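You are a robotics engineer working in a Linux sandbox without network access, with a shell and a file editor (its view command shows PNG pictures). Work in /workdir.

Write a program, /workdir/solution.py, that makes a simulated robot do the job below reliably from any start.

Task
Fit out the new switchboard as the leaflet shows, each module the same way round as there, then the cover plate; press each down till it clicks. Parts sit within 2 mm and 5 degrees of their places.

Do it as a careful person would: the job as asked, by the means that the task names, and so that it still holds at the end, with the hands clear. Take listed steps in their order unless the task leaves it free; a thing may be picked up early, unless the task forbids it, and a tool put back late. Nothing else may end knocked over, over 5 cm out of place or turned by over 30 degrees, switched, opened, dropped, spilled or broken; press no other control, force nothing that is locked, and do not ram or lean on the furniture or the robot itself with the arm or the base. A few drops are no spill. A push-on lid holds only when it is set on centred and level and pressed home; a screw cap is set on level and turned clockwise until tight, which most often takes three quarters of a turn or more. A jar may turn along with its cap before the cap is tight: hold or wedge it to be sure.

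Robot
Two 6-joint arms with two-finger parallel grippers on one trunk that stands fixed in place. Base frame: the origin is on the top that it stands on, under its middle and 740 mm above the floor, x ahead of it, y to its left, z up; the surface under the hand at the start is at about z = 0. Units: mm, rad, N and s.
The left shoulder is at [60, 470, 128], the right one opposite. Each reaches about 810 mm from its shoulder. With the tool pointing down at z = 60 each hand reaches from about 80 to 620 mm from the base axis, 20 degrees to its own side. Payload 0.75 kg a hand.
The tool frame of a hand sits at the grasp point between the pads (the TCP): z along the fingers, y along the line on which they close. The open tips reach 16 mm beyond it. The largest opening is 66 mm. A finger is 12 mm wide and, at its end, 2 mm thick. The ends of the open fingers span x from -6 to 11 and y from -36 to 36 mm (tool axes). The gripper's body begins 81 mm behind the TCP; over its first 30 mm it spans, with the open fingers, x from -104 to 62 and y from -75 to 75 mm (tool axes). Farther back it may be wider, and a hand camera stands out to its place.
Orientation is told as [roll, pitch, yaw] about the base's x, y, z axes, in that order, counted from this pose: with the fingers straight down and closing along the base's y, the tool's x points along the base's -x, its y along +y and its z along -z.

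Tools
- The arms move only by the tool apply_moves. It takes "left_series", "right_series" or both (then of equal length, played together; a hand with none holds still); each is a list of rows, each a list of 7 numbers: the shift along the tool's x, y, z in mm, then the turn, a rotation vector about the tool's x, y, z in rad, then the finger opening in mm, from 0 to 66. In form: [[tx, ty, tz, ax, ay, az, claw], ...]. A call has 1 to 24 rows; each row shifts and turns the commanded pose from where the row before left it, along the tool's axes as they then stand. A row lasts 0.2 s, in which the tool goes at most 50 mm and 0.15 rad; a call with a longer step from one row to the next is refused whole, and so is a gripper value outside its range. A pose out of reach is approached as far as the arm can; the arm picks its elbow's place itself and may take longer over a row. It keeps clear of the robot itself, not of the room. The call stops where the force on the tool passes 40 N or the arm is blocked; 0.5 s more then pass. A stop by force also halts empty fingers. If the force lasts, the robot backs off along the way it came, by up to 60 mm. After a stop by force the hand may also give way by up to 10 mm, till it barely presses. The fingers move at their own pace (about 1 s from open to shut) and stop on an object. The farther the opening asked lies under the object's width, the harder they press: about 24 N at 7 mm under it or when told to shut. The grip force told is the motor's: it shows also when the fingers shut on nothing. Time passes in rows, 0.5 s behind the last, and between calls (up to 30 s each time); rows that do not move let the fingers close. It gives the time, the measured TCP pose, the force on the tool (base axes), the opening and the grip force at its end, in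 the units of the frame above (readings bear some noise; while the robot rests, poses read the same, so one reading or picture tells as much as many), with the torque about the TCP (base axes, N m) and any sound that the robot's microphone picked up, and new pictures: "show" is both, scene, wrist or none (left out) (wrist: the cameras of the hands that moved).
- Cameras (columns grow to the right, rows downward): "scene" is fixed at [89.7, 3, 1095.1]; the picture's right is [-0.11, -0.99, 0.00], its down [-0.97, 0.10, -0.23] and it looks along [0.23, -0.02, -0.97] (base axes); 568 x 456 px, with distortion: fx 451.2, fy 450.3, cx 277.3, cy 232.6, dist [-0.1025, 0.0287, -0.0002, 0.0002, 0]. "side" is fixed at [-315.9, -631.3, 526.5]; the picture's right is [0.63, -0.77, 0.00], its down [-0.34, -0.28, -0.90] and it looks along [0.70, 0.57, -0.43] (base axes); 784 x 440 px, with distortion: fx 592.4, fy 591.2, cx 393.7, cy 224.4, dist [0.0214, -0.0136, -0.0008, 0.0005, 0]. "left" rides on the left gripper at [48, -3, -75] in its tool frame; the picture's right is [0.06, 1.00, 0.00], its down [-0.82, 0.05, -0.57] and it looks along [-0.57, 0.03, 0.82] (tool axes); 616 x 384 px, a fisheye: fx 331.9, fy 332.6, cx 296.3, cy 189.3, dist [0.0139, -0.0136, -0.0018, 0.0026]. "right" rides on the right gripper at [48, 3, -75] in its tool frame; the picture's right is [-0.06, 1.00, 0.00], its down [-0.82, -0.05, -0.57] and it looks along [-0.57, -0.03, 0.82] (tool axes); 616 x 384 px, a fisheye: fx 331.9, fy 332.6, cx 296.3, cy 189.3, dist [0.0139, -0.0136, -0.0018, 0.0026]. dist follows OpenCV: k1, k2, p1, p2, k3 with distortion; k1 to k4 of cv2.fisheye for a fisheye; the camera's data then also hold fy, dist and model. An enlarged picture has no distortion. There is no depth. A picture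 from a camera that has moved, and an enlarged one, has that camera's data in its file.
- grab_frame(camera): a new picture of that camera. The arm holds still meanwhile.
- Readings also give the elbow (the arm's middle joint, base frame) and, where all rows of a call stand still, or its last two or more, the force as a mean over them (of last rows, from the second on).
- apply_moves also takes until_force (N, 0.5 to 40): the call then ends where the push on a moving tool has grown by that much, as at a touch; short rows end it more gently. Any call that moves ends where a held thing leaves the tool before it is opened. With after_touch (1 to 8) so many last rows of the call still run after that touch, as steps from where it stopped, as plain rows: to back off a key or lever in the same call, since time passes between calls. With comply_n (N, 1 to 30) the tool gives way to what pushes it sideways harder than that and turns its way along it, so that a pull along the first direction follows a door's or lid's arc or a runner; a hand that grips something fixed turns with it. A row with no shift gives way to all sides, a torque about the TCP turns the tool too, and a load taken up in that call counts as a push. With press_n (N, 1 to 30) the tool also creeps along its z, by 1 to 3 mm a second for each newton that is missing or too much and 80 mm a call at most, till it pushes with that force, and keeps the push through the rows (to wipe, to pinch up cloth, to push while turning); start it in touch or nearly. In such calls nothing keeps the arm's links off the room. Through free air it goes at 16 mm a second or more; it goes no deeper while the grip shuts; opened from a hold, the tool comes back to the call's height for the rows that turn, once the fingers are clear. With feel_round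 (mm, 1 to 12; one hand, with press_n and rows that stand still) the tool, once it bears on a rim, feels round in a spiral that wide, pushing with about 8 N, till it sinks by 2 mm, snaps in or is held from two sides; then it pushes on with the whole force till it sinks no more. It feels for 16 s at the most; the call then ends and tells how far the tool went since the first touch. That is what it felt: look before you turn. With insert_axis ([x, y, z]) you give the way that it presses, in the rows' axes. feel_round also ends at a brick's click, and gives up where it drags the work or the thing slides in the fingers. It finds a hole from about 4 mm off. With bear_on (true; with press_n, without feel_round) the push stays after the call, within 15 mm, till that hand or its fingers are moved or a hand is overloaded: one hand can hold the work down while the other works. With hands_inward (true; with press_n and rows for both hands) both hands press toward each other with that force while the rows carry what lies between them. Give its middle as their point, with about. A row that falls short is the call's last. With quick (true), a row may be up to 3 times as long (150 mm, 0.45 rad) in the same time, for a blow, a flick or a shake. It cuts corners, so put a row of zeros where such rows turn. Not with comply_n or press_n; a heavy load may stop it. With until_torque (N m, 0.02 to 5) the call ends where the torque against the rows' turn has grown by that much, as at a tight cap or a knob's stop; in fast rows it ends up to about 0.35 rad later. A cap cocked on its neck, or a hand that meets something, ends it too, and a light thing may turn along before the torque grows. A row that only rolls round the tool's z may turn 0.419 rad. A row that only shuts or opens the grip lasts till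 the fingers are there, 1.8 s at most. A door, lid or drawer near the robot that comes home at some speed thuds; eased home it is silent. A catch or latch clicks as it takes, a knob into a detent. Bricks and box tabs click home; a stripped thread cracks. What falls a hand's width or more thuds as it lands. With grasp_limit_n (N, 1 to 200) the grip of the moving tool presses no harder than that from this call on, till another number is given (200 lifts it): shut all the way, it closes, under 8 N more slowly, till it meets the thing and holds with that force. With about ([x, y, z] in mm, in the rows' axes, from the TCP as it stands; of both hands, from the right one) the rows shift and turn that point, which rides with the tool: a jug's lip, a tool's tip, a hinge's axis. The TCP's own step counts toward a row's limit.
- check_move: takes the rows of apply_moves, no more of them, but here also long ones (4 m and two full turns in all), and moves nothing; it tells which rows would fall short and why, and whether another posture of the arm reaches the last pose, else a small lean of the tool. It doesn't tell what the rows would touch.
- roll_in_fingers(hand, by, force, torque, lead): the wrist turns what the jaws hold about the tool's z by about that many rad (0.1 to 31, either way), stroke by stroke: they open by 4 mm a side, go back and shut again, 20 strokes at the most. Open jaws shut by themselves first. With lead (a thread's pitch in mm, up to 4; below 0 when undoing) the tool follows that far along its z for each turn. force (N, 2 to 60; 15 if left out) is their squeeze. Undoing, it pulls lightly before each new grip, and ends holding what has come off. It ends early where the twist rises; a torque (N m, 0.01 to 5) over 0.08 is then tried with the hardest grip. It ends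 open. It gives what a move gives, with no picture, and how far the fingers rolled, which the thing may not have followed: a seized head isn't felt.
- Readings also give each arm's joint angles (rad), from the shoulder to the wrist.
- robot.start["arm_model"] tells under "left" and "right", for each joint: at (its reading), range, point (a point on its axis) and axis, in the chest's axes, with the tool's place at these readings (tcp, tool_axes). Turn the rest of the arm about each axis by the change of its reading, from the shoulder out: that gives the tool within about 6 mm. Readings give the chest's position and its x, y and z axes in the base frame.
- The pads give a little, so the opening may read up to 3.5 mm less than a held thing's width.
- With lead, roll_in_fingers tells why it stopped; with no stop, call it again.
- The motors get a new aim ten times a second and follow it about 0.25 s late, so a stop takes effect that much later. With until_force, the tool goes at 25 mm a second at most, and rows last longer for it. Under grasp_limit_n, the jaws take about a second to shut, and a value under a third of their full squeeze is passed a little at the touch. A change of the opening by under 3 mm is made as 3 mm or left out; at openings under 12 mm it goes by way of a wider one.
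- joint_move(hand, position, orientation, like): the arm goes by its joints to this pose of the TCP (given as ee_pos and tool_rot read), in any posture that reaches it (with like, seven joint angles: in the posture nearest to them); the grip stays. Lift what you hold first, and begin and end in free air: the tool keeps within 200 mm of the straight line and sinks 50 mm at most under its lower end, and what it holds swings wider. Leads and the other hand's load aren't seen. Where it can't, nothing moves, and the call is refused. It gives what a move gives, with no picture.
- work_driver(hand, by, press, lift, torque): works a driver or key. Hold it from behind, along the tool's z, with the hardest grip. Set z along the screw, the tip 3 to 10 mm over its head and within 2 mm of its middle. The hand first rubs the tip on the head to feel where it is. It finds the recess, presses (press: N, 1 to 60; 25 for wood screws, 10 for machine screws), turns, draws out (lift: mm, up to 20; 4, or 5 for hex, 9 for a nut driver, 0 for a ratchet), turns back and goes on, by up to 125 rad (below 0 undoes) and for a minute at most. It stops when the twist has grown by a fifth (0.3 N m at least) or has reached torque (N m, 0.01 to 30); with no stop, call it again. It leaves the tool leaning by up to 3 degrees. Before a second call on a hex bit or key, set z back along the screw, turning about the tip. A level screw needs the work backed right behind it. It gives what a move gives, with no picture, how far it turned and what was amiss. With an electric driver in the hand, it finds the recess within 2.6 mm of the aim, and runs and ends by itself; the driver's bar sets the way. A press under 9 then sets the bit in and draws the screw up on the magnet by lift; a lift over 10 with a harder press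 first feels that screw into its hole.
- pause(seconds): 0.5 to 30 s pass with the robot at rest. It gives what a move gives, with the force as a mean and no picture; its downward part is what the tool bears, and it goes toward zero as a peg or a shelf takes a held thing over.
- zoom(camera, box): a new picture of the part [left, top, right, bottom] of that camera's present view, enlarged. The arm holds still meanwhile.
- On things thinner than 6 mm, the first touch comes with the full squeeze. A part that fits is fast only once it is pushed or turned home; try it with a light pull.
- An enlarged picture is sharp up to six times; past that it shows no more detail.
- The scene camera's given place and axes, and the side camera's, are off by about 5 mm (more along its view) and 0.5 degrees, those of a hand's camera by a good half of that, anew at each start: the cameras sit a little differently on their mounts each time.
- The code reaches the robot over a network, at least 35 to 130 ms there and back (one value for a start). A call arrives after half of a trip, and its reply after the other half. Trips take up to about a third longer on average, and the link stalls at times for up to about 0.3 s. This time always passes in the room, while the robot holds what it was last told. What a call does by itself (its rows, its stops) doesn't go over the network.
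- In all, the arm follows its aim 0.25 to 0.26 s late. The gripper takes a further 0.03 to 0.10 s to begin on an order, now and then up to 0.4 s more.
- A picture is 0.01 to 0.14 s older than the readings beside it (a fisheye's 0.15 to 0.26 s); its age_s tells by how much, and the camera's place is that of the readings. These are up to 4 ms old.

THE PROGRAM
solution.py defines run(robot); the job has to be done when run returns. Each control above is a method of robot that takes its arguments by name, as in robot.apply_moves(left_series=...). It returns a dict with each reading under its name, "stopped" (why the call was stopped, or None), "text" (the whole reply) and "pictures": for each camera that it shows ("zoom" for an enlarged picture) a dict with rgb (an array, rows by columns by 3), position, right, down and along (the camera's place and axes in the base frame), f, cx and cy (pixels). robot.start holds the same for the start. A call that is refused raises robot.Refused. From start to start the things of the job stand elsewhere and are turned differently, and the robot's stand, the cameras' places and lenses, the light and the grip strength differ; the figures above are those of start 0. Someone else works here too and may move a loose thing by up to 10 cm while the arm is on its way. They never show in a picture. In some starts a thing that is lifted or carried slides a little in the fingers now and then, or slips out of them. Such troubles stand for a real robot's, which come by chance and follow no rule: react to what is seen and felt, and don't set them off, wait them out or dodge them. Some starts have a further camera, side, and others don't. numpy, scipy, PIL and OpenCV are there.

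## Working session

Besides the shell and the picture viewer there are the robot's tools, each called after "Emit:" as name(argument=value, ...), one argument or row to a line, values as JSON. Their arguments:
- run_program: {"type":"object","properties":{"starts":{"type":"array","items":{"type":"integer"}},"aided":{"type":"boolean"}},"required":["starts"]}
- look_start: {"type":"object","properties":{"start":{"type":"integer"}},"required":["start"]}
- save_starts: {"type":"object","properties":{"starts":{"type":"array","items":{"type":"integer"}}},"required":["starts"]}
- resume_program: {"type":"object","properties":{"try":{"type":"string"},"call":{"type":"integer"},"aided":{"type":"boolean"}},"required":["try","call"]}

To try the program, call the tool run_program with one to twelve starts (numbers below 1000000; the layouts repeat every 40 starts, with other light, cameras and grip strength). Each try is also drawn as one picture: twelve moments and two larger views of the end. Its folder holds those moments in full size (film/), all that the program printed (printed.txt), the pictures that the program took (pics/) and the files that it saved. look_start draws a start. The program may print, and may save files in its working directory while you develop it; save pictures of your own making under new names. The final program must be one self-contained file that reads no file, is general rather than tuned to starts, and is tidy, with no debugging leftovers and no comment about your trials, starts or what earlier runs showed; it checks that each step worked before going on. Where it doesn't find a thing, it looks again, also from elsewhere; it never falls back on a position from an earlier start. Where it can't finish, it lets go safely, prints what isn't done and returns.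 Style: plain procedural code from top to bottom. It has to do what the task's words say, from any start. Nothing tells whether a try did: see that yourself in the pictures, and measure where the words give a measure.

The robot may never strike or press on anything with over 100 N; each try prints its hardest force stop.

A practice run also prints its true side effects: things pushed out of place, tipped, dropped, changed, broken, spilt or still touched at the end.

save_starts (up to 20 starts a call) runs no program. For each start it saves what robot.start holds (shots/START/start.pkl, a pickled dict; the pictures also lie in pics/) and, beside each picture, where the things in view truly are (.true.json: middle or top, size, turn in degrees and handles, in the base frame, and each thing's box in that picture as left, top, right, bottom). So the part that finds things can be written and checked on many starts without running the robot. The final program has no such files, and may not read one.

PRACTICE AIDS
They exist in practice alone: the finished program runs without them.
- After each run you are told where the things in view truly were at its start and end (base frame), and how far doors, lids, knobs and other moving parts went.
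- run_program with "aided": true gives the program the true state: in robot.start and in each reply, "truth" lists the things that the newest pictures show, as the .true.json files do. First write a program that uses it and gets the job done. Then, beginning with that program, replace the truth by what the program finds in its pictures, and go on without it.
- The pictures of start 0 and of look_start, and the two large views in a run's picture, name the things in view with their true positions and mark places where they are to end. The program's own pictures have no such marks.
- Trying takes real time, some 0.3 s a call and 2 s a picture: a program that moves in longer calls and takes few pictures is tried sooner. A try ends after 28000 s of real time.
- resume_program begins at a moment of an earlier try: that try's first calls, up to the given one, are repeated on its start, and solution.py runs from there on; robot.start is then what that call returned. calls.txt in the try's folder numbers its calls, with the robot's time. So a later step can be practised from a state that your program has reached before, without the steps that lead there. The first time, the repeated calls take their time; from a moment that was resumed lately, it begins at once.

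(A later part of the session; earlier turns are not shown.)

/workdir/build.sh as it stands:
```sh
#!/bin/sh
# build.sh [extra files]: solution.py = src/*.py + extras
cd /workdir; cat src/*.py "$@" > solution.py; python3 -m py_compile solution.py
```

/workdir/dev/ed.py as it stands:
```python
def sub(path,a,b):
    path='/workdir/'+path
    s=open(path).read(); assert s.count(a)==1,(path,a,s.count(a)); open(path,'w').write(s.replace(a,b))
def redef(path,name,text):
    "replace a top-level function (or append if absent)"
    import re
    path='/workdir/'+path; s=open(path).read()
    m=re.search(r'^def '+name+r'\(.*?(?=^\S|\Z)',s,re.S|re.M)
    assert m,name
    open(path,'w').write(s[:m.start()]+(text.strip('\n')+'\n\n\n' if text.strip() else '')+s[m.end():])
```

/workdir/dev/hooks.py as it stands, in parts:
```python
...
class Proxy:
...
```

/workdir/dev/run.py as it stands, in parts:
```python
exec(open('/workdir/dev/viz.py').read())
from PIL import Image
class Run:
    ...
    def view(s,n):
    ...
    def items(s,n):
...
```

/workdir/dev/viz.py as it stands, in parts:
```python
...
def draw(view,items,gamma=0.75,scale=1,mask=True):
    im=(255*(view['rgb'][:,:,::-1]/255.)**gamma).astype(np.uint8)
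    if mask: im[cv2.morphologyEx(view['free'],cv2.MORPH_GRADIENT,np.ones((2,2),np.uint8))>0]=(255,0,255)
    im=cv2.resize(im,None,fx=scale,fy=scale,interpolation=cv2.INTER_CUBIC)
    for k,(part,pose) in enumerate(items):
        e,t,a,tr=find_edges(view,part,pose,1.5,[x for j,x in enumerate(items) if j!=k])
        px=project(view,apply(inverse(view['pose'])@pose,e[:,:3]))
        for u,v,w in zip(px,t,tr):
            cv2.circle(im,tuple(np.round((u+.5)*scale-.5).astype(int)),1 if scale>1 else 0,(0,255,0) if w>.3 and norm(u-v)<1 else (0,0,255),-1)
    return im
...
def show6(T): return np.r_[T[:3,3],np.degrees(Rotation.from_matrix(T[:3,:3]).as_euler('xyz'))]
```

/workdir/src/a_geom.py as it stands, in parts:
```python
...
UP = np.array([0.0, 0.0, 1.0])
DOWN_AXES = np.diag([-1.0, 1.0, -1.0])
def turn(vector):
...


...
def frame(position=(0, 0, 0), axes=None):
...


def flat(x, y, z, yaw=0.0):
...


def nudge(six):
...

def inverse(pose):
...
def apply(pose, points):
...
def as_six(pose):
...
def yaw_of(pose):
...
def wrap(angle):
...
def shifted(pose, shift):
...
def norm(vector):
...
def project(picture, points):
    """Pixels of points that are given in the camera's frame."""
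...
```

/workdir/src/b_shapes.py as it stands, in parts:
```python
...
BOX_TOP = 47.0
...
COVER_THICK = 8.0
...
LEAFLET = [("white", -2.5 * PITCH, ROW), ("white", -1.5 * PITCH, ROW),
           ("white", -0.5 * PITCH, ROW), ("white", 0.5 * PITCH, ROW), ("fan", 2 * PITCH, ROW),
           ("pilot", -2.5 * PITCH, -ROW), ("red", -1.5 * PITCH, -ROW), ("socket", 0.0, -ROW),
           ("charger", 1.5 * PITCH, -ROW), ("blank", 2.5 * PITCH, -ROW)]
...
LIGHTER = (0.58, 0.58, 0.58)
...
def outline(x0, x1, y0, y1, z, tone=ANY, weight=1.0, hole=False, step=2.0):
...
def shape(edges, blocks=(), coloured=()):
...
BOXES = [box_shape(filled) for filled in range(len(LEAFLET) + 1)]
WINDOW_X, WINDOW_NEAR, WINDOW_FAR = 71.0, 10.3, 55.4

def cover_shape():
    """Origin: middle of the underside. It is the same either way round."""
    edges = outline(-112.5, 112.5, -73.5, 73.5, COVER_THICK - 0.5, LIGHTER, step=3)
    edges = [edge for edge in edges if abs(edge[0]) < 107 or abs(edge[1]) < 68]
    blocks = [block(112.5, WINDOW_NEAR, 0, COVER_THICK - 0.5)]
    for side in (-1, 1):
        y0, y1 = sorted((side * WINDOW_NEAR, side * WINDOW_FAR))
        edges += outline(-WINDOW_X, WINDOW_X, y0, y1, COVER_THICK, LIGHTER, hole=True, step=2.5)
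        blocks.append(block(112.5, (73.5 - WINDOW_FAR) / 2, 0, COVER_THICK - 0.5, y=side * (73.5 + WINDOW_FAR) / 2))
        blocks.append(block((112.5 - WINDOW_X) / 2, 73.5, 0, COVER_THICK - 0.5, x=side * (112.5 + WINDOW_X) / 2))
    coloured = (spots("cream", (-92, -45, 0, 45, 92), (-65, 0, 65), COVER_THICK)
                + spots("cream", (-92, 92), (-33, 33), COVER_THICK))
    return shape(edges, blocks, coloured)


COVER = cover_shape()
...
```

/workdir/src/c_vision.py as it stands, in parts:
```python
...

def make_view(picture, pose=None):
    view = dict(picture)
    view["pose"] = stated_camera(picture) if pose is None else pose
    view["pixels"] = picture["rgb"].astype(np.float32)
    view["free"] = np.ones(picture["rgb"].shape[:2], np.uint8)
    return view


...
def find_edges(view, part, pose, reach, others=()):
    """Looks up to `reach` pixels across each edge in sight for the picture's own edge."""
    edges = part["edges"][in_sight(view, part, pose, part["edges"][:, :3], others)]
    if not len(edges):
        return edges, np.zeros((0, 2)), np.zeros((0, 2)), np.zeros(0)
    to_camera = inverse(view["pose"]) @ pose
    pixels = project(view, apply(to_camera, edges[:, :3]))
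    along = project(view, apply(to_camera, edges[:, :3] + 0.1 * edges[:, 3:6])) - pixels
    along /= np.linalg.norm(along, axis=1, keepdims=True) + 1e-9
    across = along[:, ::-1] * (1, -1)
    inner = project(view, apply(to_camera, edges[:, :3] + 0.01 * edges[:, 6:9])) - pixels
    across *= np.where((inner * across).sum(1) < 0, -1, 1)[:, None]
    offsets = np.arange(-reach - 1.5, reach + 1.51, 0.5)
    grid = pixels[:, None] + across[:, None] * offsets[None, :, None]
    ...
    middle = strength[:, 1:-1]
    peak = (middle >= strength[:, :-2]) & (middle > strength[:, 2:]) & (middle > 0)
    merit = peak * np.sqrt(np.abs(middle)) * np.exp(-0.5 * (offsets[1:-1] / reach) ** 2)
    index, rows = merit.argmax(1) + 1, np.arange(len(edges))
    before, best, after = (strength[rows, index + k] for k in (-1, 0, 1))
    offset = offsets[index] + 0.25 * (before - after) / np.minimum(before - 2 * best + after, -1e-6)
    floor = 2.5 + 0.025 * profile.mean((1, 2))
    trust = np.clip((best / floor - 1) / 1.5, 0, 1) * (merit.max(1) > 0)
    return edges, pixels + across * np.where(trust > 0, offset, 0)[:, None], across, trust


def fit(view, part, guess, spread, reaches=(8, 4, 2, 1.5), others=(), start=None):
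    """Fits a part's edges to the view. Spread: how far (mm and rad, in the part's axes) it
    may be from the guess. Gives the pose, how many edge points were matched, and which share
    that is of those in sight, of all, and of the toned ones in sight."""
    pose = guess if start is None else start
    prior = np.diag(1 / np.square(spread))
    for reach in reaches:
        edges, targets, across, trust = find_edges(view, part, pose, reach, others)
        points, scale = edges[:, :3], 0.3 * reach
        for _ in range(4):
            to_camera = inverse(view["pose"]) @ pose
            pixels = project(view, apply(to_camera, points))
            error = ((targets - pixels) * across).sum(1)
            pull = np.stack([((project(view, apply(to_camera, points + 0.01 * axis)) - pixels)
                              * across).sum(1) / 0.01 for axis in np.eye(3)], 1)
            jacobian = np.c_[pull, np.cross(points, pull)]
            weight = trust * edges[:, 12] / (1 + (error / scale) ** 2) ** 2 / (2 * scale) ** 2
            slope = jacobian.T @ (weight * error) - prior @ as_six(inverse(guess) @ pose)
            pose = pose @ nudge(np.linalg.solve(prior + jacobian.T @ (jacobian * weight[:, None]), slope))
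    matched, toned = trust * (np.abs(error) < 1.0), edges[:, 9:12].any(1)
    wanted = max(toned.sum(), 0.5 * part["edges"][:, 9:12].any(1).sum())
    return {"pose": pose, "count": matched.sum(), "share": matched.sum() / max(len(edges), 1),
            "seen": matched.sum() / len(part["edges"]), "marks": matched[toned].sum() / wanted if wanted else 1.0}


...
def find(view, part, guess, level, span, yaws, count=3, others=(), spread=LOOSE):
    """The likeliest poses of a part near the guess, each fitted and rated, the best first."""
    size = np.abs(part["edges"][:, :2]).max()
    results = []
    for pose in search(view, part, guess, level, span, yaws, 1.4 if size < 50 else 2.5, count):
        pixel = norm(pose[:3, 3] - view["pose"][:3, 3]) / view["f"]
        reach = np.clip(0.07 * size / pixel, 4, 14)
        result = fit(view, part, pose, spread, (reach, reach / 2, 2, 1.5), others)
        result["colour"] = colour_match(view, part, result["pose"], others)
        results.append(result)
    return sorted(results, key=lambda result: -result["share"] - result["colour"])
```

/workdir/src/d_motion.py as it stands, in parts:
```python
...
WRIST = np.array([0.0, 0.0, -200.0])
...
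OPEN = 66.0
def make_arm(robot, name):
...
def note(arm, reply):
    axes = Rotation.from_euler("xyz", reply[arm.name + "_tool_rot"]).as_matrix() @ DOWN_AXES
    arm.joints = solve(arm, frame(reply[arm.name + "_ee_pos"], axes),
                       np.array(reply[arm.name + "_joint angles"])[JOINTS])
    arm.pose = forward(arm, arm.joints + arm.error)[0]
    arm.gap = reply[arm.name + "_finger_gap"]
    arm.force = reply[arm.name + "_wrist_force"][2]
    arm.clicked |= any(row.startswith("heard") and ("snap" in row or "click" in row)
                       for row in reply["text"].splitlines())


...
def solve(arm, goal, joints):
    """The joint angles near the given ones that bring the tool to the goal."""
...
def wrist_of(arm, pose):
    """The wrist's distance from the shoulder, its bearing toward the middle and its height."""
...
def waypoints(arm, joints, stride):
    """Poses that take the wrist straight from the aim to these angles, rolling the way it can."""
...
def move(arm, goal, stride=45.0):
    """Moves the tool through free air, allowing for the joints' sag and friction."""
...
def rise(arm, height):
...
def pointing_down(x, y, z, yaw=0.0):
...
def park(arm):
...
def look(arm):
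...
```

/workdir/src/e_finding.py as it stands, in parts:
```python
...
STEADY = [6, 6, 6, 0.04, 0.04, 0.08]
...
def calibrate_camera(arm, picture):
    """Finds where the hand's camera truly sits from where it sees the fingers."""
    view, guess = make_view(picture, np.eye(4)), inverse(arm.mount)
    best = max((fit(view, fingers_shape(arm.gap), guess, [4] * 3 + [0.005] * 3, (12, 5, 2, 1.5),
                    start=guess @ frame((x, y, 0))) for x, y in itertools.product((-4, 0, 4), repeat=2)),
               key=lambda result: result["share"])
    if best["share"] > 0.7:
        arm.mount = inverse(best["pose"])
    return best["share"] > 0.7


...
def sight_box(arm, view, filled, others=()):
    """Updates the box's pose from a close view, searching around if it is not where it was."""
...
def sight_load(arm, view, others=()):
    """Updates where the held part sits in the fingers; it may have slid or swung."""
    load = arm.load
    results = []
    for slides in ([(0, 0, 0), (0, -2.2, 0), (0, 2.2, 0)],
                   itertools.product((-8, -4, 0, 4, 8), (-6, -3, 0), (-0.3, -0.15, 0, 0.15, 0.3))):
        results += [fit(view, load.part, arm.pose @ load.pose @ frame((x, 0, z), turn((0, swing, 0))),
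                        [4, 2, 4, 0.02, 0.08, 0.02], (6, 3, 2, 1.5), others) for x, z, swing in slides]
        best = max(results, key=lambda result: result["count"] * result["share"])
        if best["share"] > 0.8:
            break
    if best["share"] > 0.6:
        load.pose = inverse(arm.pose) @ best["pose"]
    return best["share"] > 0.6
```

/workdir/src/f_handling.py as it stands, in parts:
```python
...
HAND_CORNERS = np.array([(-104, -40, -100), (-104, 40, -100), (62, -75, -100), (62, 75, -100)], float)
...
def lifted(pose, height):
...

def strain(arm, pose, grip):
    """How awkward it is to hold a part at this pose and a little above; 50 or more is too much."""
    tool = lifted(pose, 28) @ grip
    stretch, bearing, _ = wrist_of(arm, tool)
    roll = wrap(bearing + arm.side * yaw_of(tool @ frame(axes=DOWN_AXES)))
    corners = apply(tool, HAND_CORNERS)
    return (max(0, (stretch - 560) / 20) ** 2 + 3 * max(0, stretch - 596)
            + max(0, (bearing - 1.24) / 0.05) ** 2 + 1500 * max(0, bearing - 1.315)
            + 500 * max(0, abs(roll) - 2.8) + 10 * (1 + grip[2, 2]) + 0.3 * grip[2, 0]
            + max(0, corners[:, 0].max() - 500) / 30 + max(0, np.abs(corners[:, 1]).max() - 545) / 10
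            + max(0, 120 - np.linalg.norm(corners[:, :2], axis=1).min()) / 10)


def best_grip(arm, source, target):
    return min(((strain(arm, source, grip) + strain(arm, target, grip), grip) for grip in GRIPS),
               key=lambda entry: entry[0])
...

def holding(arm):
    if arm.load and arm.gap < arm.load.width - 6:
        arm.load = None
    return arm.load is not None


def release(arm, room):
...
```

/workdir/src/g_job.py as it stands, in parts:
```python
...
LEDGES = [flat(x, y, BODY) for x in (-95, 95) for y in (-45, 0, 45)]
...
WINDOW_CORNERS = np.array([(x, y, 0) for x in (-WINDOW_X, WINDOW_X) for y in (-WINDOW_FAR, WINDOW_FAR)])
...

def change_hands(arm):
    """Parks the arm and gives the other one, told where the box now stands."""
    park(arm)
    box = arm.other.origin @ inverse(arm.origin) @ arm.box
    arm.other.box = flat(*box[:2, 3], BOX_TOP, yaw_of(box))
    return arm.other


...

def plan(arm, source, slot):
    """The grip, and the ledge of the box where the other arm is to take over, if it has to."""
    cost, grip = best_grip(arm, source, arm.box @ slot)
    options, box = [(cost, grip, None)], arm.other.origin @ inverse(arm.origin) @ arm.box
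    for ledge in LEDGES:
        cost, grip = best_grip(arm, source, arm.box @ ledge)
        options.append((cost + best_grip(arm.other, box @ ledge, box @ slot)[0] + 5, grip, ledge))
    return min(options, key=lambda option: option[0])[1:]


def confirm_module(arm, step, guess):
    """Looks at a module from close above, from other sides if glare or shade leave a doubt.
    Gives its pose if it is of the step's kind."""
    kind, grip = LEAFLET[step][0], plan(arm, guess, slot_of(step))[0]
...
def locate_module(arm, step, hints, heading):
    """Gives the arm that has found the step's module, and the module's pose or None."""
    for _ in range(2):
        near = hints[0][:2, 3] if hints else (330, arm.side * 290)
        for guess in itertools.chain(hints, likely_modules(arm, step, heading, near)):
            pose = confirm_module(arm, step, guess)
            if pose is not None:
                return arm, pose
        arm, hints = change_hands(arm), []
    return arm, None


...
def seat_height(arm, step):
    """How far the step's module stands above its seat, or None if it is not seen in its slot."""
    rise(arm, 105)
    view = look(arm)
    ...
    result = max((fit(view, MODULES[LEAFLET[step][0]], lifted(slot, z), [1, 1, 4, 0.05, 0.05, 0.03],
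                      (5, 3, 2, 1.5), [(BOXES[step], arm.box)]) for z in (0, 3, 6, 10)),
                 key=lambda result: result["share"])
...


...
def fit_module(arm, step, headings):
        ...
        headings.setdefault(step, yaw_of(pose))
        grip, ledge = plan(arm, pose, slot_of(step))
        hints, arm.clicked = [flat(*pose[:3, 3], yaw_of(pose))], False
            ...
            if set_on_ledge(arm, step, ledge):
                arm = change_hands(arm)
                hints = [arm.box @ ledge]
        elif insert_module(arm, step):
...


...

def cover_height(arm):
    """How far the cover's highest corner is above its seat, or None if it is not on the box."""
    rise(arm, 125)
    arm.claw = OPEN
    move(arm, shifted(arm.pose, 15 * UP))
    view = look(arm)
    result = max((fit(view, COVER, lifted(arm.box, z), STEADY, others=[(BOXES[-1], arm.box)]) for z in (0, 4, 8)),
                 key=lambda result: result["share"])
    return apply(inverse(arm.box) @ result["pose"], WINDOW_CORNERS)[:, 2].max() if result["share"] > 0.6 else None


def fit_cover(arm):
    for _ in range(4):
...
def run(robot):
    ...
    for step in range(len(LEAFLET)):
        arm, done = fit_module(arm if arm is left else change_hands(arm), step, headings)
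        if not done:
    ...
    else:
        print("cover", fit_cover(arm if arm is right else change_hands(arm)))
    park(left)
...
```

```bash
cd /workdir && python3 - <<'EOF'
exec(open('/workdir/dev/ed.py').read())
sub('src/c_vision.py','''        return edges, np.zeros((0, 2)), np.zeros((0, 2)), np.zeros(0)
''','''        return edges, np.zeros((0, 2)), np.zeros((0, 2)), np.zeros(0), np.zeros(0)
''')
sub('src/c_vision.py','''    return edges, pixels + across * np.where(trust > 0, offset, 0)[:, None], across, trust
''','''    outer, inner = (profile[rows, np.clip(index + k, 0, profile.shape[1] - 1)] for k in (-3, 7))
    bright, step = np.maximum(outer, inner), (outer - inner).mean(1)
    bleed = step / (bright.mean(1) + 5) + 2 * np.clip(step / 40, -1, 1) * np.clip((bright - 240) / 12, 0, 1).mean(1)
    return edges, pixels + across * np.where(trust > 0, offset, 0)[:, None], across, trust, bleed
''')
sub('src/c_vision.py','''    """Looks up to `reach` pixels across each edge in sight for the picture's own edge."""''',
'''    """Looks up to `reach` pixels across each edge in sight for the picture's own edge. Also
    tells to which side, and how strongly, the light bleeds over it."""''')
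sub('src/c_vision.py','''    prior = np.diag(1 / np.square(spread))
''','''    prior, glow = np.diag(1 / np.square([*spread, 0.1])), GLOW
''')
sub('src/c_vision.py','edges, targets, across, trust = find_edges','edges, targets, across, trust, bleed = find_edges')
sub('src/c_vision.py','''            error = ((targets - pixels) * across).sum(1)
''','''            error = ((targets - pixels) * across).sum(1) - glow * bleed
''')
sub('src/c_vision.py','np.cross(points, pull)]','np.cross(points, pull), bleed]')
sub('src/c_vision.py','''prior @ as_six(inverse(guess) @ pose)
            pose = pose @ nudge(np.linalg.solve(prior + jacobian.T @ (jacobian * weight[:, None]), slope))
''','''prior @ np.r_[as_six(inverse(guess) @ pose), glow - GLOW]
            change = np.linalg.solve(prior + jacobian.T @ (jacobian * weight[:, None]), slope)
            pose, glow = pose @ nudge(change[:6]), glow + change[6]
''')
sub('src/c_vision.py','''

def make_view(''','''
GLOW = 0.25


def make_view(''')
sub('src/c_vision.py','(8, 4, 2, 1.5)','(8, 4, 2.5, 2)')
sub('src/c_vision.py','reach / 2, 2, 1.5)','reach / 2, 2.5, 2)')
sub('src/e_finding.py','(12, 5, 2, 1.5)','(12, 5, 2.5, 2)')
sub('src/e_finding.py','(6, 3, 2, 1.5)','(6, 3, 2, 2)')
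sub('src/g_job.py','(5, 3, 2, 1.5)','(5, 3, 2, 2)')
sub('src/c_vision.py','scale = edges[:, :3], 0.3 * reach','scale = edges[:, :3], 0.25 * reach')
sub('dev/viz.py','e,t,a,tr=find_edges(view,part,pose,1.5,','e,t,a,tr,bl=find_edges(view,part,pose,2,')
sub('dev/viz.py','zip(px,t,tr)','zip(px+a*bl[:,None]*.3,t,tr)')
EOF
cat > /tmp/t.py <<'EOF'
exec(open('/workdir/dev/run.py').read())
R=Run('015_start5')
for n in (499,502,505):
    part,pose=R.items(n)[0]; r=fit(R.view(n),part,pose,STEADY); print(n,r['share'],r['marks'],show6(r['pose']))
# cover bundle
obs=[]
for run in ('015_start0','015_start13','015_start22'):
    R=Run(run); d={}
    for n,name,g,r in R.F:
        if name=='cover' and r['share']>0.85 and (n not in d or r['count']>d[n]['count']): d[n]=r
    ns=list(d); 
    if run=='015_start13': ns=[n for n in ns if d[n]['count']>180]+ns[3:40:6]
    for n in ns:
        v=R.view(n); oth=[(BOXES[-1],p) for q,p in R.items(n) if q is BOXES[-1]]
        r=fit(v,COVER,d[n]['pose'],STEADY,(3,2,2),oth)
        e,t,a,tr,bl=find_edges(v,COVER,r['pose'],2.5,oth); obs.append((run,n,v,r['pose'],e,t,a,tr,bl))
print(len(obs))
def geom(e,g):
    p=e[:,:3].copy(); ax,ay=np.abs(p[:,0]),np.abs(p[:,1]); sx,sy=np.sign(p[:,0]),np.sign(p[:,1])
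    p[:,0]+=sx*(g[0]*(np.abs(ax-WINDOW_X)<1e-6)+g[1]*(np.abs(ax-112.5)<1e-6))
    p[:,1]+=sy*(g[2]*(np.abs(ay-WINDOW_NEAR)<1e-6)+g[3]*(np.abs(ay-WINDOW_FAR)<1e-6))
    p[:,2]+=g[4]*(p[:,2]<7.9)
    return p
def res(x):
    out=[]
    for i,(run,n,v,pose,e,t,a,tr,bl) in enumerate(obs):
        y=x[5+7*i:12+7*i]
        px=project(v,apply(inverse(v['pose'])@pose@nudge(y[:6]),geom(e,x[:5])))
        out+= [tr*(((t-px)*a).sum(1)-(0.25+y[6])*bl),[y[6]*5]]
    return np.concatenate(out)
r=least_squares(res,np.zeros(5+7*len(obs)),loss='cauchy',f_scale=0.4,x_scale='jac',max_nfev=15)
print('dWX dOX dWN dWF dOZ',r.x[:5],np.median(np.abs(r.fun)),np.median(np.abs(res(0*r.x))))
for i,o in enumerate(obs): print(o[0][-2:],o[1],r.x[5+7*i:8+7*i],r.x[11+7*i].round(2),end='; ')
EOF
python3 /tmp/t.py
```

```text
499 0.8251325292703994 1.0 [240.37 -15.26  63.99  -0.06   0.42   4.85]
502 0.9594848294059357 0.9111111111111111 [239.99 -14.77  64.45   0.78  -0.94   4.64]
505 0.8651351516733828 1.0 [240.17 -16.05  64.37  -0.41  -0.24   4.91]
51
dWX dOX dWN dWF dOZ [-0.18 -0.21  0.06  0.26  0.52] 0.09828158842728632 0.1336030532757994
t0 489 [ 0.13 -0.05 -0.33] 0.01; t0 492 [ 0.68  0.02 -0.67] 0.19; t0 495 [ 1.11 -0.01 -0.61] 0.03; t0 498 [ 1.13 -0.   -0.56] -0.04; t0 501 [ 1.18 -0.01 -0.56] -0.02; t0 505 [ 0.96 -0.   -0.53] -0.1; t0 514 [ 1.13  0.01 -0.56] -0.08; t0 517 [ 1.16  0.   -0.57] -0.04; t0 520 [ 1.13  0.01 -0.55] -0.02; t0 523 [ 1.15  0.01 -0.57] -0.07; t0 526 [ 1.13  0.01 -0.55] 0.0; t0 532 [ 0.61  0.04 -0.58] -0.26; t0 544 [ 0.3  -0.15 -0.11] -0.44; 13 447 [-1.2   0.05 -0.72] 0.46; 13 450 [-1.26  0.01 -0.58] 0.06; 13 453 [-1.47  0.02 -0.55] 0.02; 13 548 [-1.01  0.03 -0.73] 0.34; 13 551 [-1.29  0.03 -0.6 ] 0.1; 13 554 [-1.48  0.02 -0.55] 0.03; 13 557 [-1.59  0.02 -0.57] 0.1; 13 669 [0.78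 1.17 0.86] 0.12; 13 672 [-0.85  0.02 -0.65] 0.16; 13 675 [-1.26  0.02 -0.59] 0.08; 13 678 [-1.43  0.01 -0.55] 0.0; 13 681 [-1.47  0.01 -0.55] -0.01; 13 684 [-1.44  0.01 -0.54] -0.0; 13 687 [-1.45  0.01 -0.55] -0.01; 13 786 [-0.86 -0.02 -0.64] 0.21; 13 789 [-1.31  0.02 -0.58] 0.11; 13 792 [-1.42  0.01 -0.55] 0.01; 13 795 [-1.46  0.01 -0.55] -0.01; 13 457 [-1.23  0.03 -0.54] -0.05; 13 485 [-1.35  0.03 -0.53] 0.01; 13 506 [-1.37  0.02 -0.53] 0.01; 13 526 [-1.52  0.04 -0.55] 0.02; 13 557 [-1.59  0.02 -0.57] 0.1; 13 582 [-1.4   0.01 -0.57] 0.05; 13 601 [-1.29  0.03 -0.55] -0.02; 22 496 [-0.26  0.09  0.12] -0.08; 22 499 [ 0.58 -0.01 -0.66] -0.08; 22 502 [ 0.91 -0.01 -0.56] -0.09; 22 505 [ 1.04 -0.01 -0.59] 0.03; 22 508 [ 1.17 -0.   -0.57] -0.05; 22 511 [ 1.19 -0.01 -0.57] -0.0; 22 515 [ 0.91 -0.01 -0.52] -0.15; 22 520 [ 0.99 -0.02 -0.54] -0.11; 22 523 [ 0.82 -0.02 -0.52] -0.13; 22 526 [ 1.04 -0.02 -0.56] -0.1; 22 529 [ 0.97 -0.03 -0.56] -0.14; 22 535 [ 0.34  0.1  -0.34] -0.33; 22 546 [-0.02  0.04 -0.17] -0.36; 
```

```bash
cd /workdir && python3 - <<'EOF'
exec(open('/workdir/dev/ed.py').read())
sub('src/b_shapes.py','WINDOW_X, WINDOW_NEAR, WINDOW_FAR = 71.0, 10.3, 55.4','WINDOW_X, WINDOW_NEAR, WINDOW_FAR = 70.85, 10.4, 55.6')
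sub('src/b_shapes.py','outline(-112.5, 112.5, -73.5, 73.5, COVER_THICK - 0.5, LIGHTER, step=3)','outline(-112.35, 112.35, -73.5, 73.5, COVER_THICK, LIGHTER, step=3)')
EOF
cat > dev/e4.py <<'EOF'

def run(robot):
    robot = Proxy(robot); f = open('out.txt', 'w')
    arm = make_arm(robot, 'left')
    move(arm, pointing_down(280, 470, 150))
    def chk(tag, goal):
        j = solve(arm, goal, arm.aim); ps = waypoints(arm, j, 45.0)
        ps = [ps[i] for i in np.unique(np.linspace(0, len(ps) - 1, 24).round().astype(int))]
        r = robot.check_move(left_series=[[*map(float, as_six(inverse(a) @ b)), 60.0] for a, b in zip(ps, ps[1:])])
        print(tag, len(ps) - 1, 'q', np.round(j, 2).tolist(), 'str %.0f' % wrist_of(arm, goal)[0], r['text'].replace('\n', ' / ')[:330], file=f, flush=True)
    for z in (45, 130):
        for x in (200, 170, 140):
            for yaw in (0, 1.57, 2.9):
                chk(f'near x{x} z{z} yaw{yaw}', pointing_down(x, 470, z, yaw))
    for lean in (0.8, 1.2):
        for head in (0, 0.8, 1.57, 2.36, 3.14, -2.36, -1.57, -0.8):
            goal = frame((300, 90, 70), turn(head * UP) @ turn((0, lean, 0)) @ DOWN_AXES)
            chk(f'lean{lean} wrist toward {head} camz {goal[2,0]:.1f}', goal)
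    for x in (200, 180, 160, 140):
        ok = move(arm, pointing_down(x, 470, 70)); print('real', x, ok, arm.joints.round(2).tolist(), arm.aim.round(2).tolist(), arm.force, file=f, flush=True)
    move(arm, pointing_down(280, 470, 150))
EOF
./build.sh dev/hooks.py dev/e4.py
```

```text
(no output)
```

Emit:
run_program(
  starts=[0],
)

```text
start 0: the program ran to its end; ended at 9 s after 40 calls; force stops 0; side effects: none; picture: runs/016_start0/film.png
truly, at the start (base frame, mm): switchboard box middle [333.0, -13.0, 24.0], turned -88.0 degrees; white switch module middle [407.0, 405.0, 20.0], turned -87.0 degrees; white switch module middle [329.0, 239.0, 20.0], turned -87.0 degrees; white switch module middle [412.0, 299.0, 20.0], turned -87.0 degrees; white switch module middle [321.0, 400.0, 20.0], turned -87.0 degrees; fan regulator module middle [332.0, 180.0, 24.0], turned -87.0 degrees; pilot lamp module middle [409.0, 352.0, 19.0], turned -87.0 degrees; red switch module middle [326.0, 294.0, 20.0], turned -87.0 degrees; socket module middle [418.0, 184.0, 18.0], turned -87.0 degrees; charger module middle [415.0, 244.0, 18.0], turned -87.0 degrees; blank module middle [323.0, 347.0, 18.0], turned -87.0 degrees; cover plate middle [293.0, -314.0, 17.0], turned -12.0 degrees; cover tray middle [369.0, -347.0, 9.0], turned -112.0 degrees; module tray middle [369.0, 288.0, 6.0], turned -87.0 degrees; folded yellow baby t-shirt middle [270.0, -755.0, 30.0], turned -89.0 degrees; folded yellow baby t-shirt middle [278.0, -752.0, 10.0], turned -91.0 degrees
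truly, at the end (base frame, mm): switchboard box middle [333.0, -13.0, 24.0], turned -88.0 degrees; white switch module middle [407.0, 405.0, 20.0], turned -87.0 degrees; white switch module middle [329.0, 239.0, 20.0], turned -87.0 degrees; white switch module middle [412.0, 299.0, 20.0], turned -87.0 degrees; white switch module middle [321.0, 400.0, 20.0], turned -87.0 degrees; fan regulator module middle [332.0, 180.0, 24.0], turned -87.0 degrees; pilot lamp module middle [409.0, 352.0, 19.0], turned -87.0 degrees; red switch module middle [326.0, 294.0, 20.0], turned -87.0 degrees; socket module middle [418.0, 184.0, 18.0], turned -87.0 degrees; charger module middle [415.0, 244.0, 18.0], turned -87.0 degrees; blank module middle [323.0, 347.0, 18.0], turned -87.0 degrees; cover plate middle [293.0, -314.0, 17.0], turned -12.0 degrees; cover tray middle [369.0, -347.0, 9.0], turned -112.0 degrees; module tray middle [369.0, 288.0, 6.0], turned -87.0 degrees; folded yellow baby t-shirt middle [270.0, -755.0, 30.0], turned -89.0 degrees; folded yellow baby t-shirt middle [278.0, -752.0, 10.0], turned -91.0 degrees
```

```bash
cd /workdir && cut -c1-260 runs/016_start0/out.txt; tail -5 runs/016_start0/replies.txt | cut -c1-330
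```

```text
near x200 z45 yaw0 3 q [-0.0, -0.55, 2.73, 0.0, 0.97, -0.0] str 182 every row is in reach
near x200 z45 yaw1.57 12 q [-0.0, -0.55, 2.73, 0.0, 0.97, 1.57] str 182 left hand would fall short: row 10, 11, 12 (row 10: the arm would meet the robot's body; short by 5.0 mm and 0.052 rad; no clear posture reaches the last pose from here)
near x200 z45 yaw2.9 21 q [-0.0, -0.55, 2.73, 0.0, 0.97, 2.9] str 182 every row is in reach
near x170 z45 yaw0 4 q [-0.0, -0.71, 2.8, 0.0, 1.05, -0.0] str 161 left hand would fall short: row 4 (row 4: the arm would meet the robot's body; short by 20.0 mm and 0.0 rad; no clear posture reaches the last pose from here)
near x170 z45 yaw1.57 12 q [-0.0, -0.71, 2.8, 0.0, 1.05, 1.57] str 161 left hand would fall short: row 8, 9, 10, 11, 12 (row 8: the arm would meet the robot's body; short by 5.0 mm and 0.052 rad; no clear posture reaches the last pose from here)
near x170 z45 yaw2.9 21 q [-0.0, -0.71, 2.8, 0.0, 1.05, 2.9] str 161 left hand would fall short: row 15, 16, 17, 18, 19, 20, 21 (row 15: the arm would meet the robot's body; short by 7.0 mm and 0.122 rad; no clear posture reaches the last pose from here)
near x140 z45 yaw0 4 q [-0.0, -0.89, 2.87, 0.0, 1.16, -0.0] str 142 left hand would fall short: row 3, 4 (row 3: the arm would meet the robot's body; short by 9.0 mm and 0.0 rad; no clear posture reaches the last pose from here)
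near x140 z45 yaw1.57 12 q [-0.0, -0.89, 2.87, 0.0, 1.16, 1.57] str 142 left hand would fall short: row 7, 8, 9, 10, 11, 12 (row 7: the arm would meet the robot's body; short by 7.0 mm and 0.052 rad; no clear posture reaches the last pose from here)
near x140 z45 yaw2.9 21 q [-0.0, -0.89, 2.87, 0.0, 1.16, 2.9] str 142 left hand would fall short: row 12, 13, 14, 15, 16, 17, 18, 19, 20, 21 (row 12: the arm would meet the robot's body; short by 4.0 mm and 0.07 rad; no clear posture reaches the last pose from
near x200 z130 yaw0 2 q [-0.0, -0.72, 2.5, 0.0, 1.36, -0.0] str 246 every row is in reach
near x200 z130 yaw1.57 12 q [-0.0, -0.72, 2.5, 0.0, 1.36, 1.57] str 246 every row is in reach
near x200 z130 yaw2.9 21 q [-0.0, -0.72, 2.5, 0.0, 1.36, 2.9] str 246 every row is in reach
near x170 z130 yaw0 3 q [-0.0, -0.85, 2.56, 0.0, 1.44, -0.0] str 230 every row is in reach
near x170 z130 yaw1.57 12 q [-0.0, -0.85, 2.56, 0.0, 1.44, 1.57] str 230 every row is in reach
near x170 z130 yaw2.9 21 q [-0.0, -0.85, 2.56, 0.0, 1.44, 2.9] str 230 every row is in reach
near x140 z130 yaw0 4 q [-0.0, -1.0, 2.61, 0.0, 1.53, -0.0] str 217 every row is in reach
near x140 z130 yaw1.57 12 q [-0.0, -1.0, 2.61, 0.0, 1.53, 1.57] str 217 left hand would fall short: row 12 (row 12: the arm would meet the robot's body; short by 10.0 mm and 0.105 rad; no clear posture reaches the last pose from here; it does with the tool tur
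near x140 z130 yaw2.9 21 q [-0.0, -1.0, 2.61, 0.0, 1.53, 2.9] str 217 every row is in reach
lean0.8 wrist toward 0 camz 0.7 14 q [0.78, 0.78, 1.09, 0.55, 1.85, 0.77] str 546 every row is in reach
lean0.8 wrist toward 0.8 camz 0.7 13 q [0.68, 0.46, 1.68, 0.86, 1.24, 1.09] str 446 every row is in reach
lean0.8 wrist toward 1.57 camz 0.7 14 q [0.78, 0.19, 2.12, 1.24, 0.57, 1.34] str 347 every row is in reach
lean0.8 wrist toward 2.36 camz 0.7 18 q [1.11, 0.13, 2.22, 1.68, -0.24, 1.69] str 322 left hand would fall short: row 16, 17, 18 (row 16: joint 6 at its end (1 is at the shoulder); short by 16.0 mm and 0.122 rad; another posture of the arm reaches the last pos
lean0.8 wrist toward 3.14 camz 0.7 23 q [1.32, 0.33, 1.89, -1.0, 0.97, -1.2] str 400 every row is in reach
lean0.8 wrist toward -2.36 camz 0.7 22 q [1.29, 0.64, 1.35, -0.68, 1.6, -0.93] str 507 every row is in reach
lean0.8 wrist toward -1.57 camz 0.7 20 q [1.14, 0.95, 0.77, -0.36, 2.14, -0.51] str 582 every row is in reach
lean0.8 wrist toward -0.8 camz 0.7 17 q [0.96, 1.06, 0.56, 0.15, 2.31, 0.21] str 596 left hand would fall short: row 17 (row 17: joint 5 at its end (1 is at the shoulder); short by 12.0 mm and 0.035 rad; no clear posture reaches the last pose from here; it doe
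lean1.2 wrist toward 0 camz 0.9 17 q [0.73, 1.01, 0.88, 0.84, 2.15, 0.86] str 571 every row is in reach
lean1.2 wrist toward 0.8 camz 0.9 15 q [0.59, 0.6, 1.69, 1.17, 1.46, 0.83] str 445 every row is in reach
lean1.2 wrist toward 1.57 camz 0.9 16 q [0.68, 0.31, 2.27, 1.96, 0.9, 0.56] str 309 every row is in reach
lean1.2 wrist toward 2.36 camz 0.9 23 q [1.16, 0.24, 2.41, 3.67, 0.75, -0.26] str 271 every row is in reach
lean1.2 wrist toward 3.14 camz 0.9 23 q [1.43, 0.47, 1.97, 1.72, -1.2, 2.38] str 384 left hand would fall short: row 12, 13, 14, 15, 16, 17, 18, 19, 20, 21, 22, 23 (row 12: joint 6 at its end (1 is at the shoulder); short by 16.0 mm and 0.122 rad; no clear pos
lean1.2 wrist toward -2.36 camz 0.9 23 q [1.36, 0.82, 1.26, -0.95, 1.84, -0.87] str 523 left hand would fall short: row 22, 23 (row 22: the arm would meet the robot's body; short by 5.0 mm and 0.035 rad; no clear posture reaches the last pose from here; it doe
lean1.2 wrist toward -1.57 camz 0.9 23 q [1.17, 1.38, 0.14, -0.8, 2.66, -0.89] str 615 left hand would fall short: row 21, 22, 23 (row 21: joint 5 at its end (1 is at the shoulder); short by 10.0 mm and 0.035 rad; no clear posture reaches the last pose from he
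lean1.2 wrist toward -0.8 camz 0.9 20 q [0.95, 1.2, 0.5, 0.14, 2.63, 0.16] str 633 left hand would fall short: row 18, 19, 20 (row 18: joint 5 at its end (1 is at the shoulder); short by 15.0 mm and 0.052 rad; no clear posture reaches the last pose from here; 
real 200 True [-0.01, -0.64, 2.68, 0.0, 1.1, -0.02] [-0.01, -0.63, 2.68, -0.0, 1.09, -0.01] 1.8
real 180 False [-0.01, -0.7, 2.7, 0.0, 1.13, -0.01] [-0.01, -0.7, 2.7, 0.0, 1.13, -0.01] 1.6
real 160 False [-0.01, -0.7, 2.7, 0.0, 1.13, -0.01] [-0.01, -0.7, 2.7, 0.0, 1.13, -0.01] -0.3
real 140 False [-0.01, -0.7, 2.71, 0.0, 1.13, -0.01] [-0.01, -0.7, 2.71, 0.0, 1.13, -0.01] 0.7
#36 t=5.8 w=0.0+1.6 apply_moves left rows=3 claw=66 p=[198.5, 471.6, 69.8] rot=[-0.002, -0.009, -0.002] F=[4.9, -0.7, 1.8] gap=66.0 grip=0.0 q=[-0.014, -0.641, 0.0, 2.676, 0.003, 1.098, -0.017]
#37 t=6.6 w=0.0+1.9 apply_moves left rows=1 claw=66 p=[186.2, 470.3, 69.8] rot=[-0.002, -0.007, -0.002] F=[4.8, 0.8, 1.6] gap=66.0 grip=0.1 q=[-0.005, -0.698, 0.0, 2.704, 0.002, 1.129, -0.01]
#38 t=7.4 w=0.0+1.0 apply_moves left rows=1 claw=66 p=[185.9, 470.3, 69.6] rot=[-0.002, -0.005, -0.002] F=[5.0, 0.6, -0.3] gap=66.0 grip=0.1 q=[-0.005, -0.698, 0.0, 2.705, 0.002, 1.129, -0.01]
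#39 t=8.2 w=0.0+1.2 apply_moves left rows=2 claw=66 p=[185.7, 470.3, 69.5] rot=[-0.002, -0.005, -0.002] F=[6.1, 0.1, 0.7] gap=66.0 grip=0.1 q=[-0.005, -0.698, 0.0, 2.705, 0.002, 1.129, -0.01]
#40 t=9.4 w=0.0+1.7 apply_moves left rows=3 claw=66 p=[276.3, 467.3, 143.9] rot=[-0.002, 0.017, -0.002] F=[-4.3, -0.3, -3.4] gap=66.0 grip=0.0 q=[0.012, -0.422, 0.0, 2.271, 0.002, 1.311, 0.009]
```

```bash
cd /workdir && python3 - <<'EOF'
exec(open('/workdir/dev/ed.py').read())
redef('src/f_handling.py','strain','''
def strain(arm, pose, grip):
    """How awkward it is to hold a part at this pose and a little above; 50 or more is too much."""
    tool = lifted(pose, 28) @ grip
    stretch, bearing, _ = wrist_of(arm, tool)
    roll = wrap(bearing + arm.side * yaw_of(tool @ frame(axes=DOWN_AXES)))
    corners = apply(tool, HAND_CORNERS)
    from_foot = norm((apply(tool, 0.6 * WRIST) - arm.points[1])[:2])
    return (max(0, (stretch - 560) / 20) ** 2 + 3 * max(0, stretch - 596)
            + max(0, (bearing - 1.24) / 0.05) ** 2 + 1500 * max(0, bearing - 1.315)
            + max(0, (185 - from_foot) / 15) ** 2 + 4 * max(0, 160 - from_foot)
            + 500 * max(0, abs(roll) - 2.8) + 10 * (1 + grip[2, 2]) + 0.3 * grip[2, 0]
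            + max(0, corners[:, 0].max() - 500) / 30 + max(0, np.abs(corners[:, 1]).max() - 545) / 10
            + max(0, 120 - np.linalg.norm(corners[:, :2], axis=1).min()) / 10)
''')
redef('src/f_handling.py','holding','''
def holding(arm):
    if arm.load and (arm.gap < arm.load.width - 4.5 or arm.squeeze < 4):
        arm.load = None
    return arm.load is not None
''')
sub('src/d_motion.py','''    arm.gap = reply[arm.name + "_finger_gap"]
''','''    arm.gap, arm.squeeze = reply[arm.name + "_finger_gap"], reply[arm.name + "_gripper_force"]
''')
redef('src/g_job.py','change_hands','''
def box_for(taker, arm):
    """Where the taker has the box, going by where the arm last saw it."""
    box = taker.origin @ inverse(arm.origin) @ arm.box
    return flat(*box[:2, 3], BOX_TOP, yaw_of(box))


def hand_to(taker, arm):
    """Gives the taker its turn at the box."""
    if taker is not arm:
        park(arm)
        taker.box = box_for(taker, arm)
    return taker
''')
redef('src/g_job.py','plan','''
def plan(arm, source, slot):
    """The grip for a module. If no grip reaches its slot, also the ledge of the box on which
    it is to be set down, and the arm that takes it from there."""
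    cost, grip = best_grip(arm, source, arm.box @ slot)
    options = [(cost, grip, None, arm)]
    for ledge in LEDGES:
        cost, grip = best_grip(arm, source, arm.box @ ledge)
        for taker in (arm, arm.other):
            box = box_for(taker, arm)
            options.append((cost + best_grip(taker, box @ ledge, box @ slot)[0] + 5, grip, ledge, taker))
    return min(options, key=lambda option: option[0])[1:]
''')
sub('src/g_job.py','arm, hints = change_hands(arm), []','arm, hints = hand_to(arm.other, arm), []')
sub('src/g_job.py','grip, ledge = plan(','grip, ledge, taker = plan(')
sub('src/g_job.py','''                arm = change_hands(arm)
''','''                arm = hand_to(taker, arm)
''')
sub('src/g_job.py','arm if arm is left else change_hands(arm)','hand_to(left, arm)')
sub('src/g_job.py','arm if arm is right else change_hands(arm)','hand_to(right, arm)')
redef('src/g_job.py','cover_height','''
def cover_height(arm):
    """How far the cover's highest corner is above its seat, or None if it is not on the box."""
    rise(arm, 110)
    arm.claw = OPEN
    move(arm, shifted(arm.pose, 15 * UP))
    view = look(arm)
    sight_box(arm, view, len(LEAFLET), [(COVER, lifted(arm.box, 2))])
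    result = max((fit(view, COVER, lifted(arm.box, z), STEADY, others=[(BOXES[-1], arm.box)]) for z in (0, 4, 8)),
                 key=lambda result: result["share"])
    return apply(inverse(arm.box) @ result["pose"], WINDOW_CORNERS)[:, 2].max() if result["share"] > 0.6 else None
''')
EOF
cat > dev/sum.py <<'EOF'
import sys,glob,re
for d in sorted(glob.glob('/workdir/runs/%s_*'%sys.argv[1]),key=lambda d:int(d.split('start')[-1])):
    t=open(d+'/trace.txt').read(); r=open(d+'/replies.txt').read()
    c=lambda p:len(re.findall(p,t))
    odd=[(m[0],m[1][:45]) for m in re.findall(r'^(#\d+).* \| ((?!heard: snap).*)$',r,re.M)]
    print(d.split('/')[-1],'steps',c('STEP \d+ \w+ True'),'cover',c('fit_cover \w+ True'),'ledge',c('set_on_ledge'),'graspF',c('grasp \w+ \w+ False'),'confN',c('confirm_module \w+ None'),'lineF',c('line_up \w+ False'),'line',c('line_up'),'top',c('press_top'),'obsF',c('observe False'),'putback',c('put_back'),odd[:6])
EOF
./build.sh dev/hooks.py dev/trace.py
```

```text
(no output)
```

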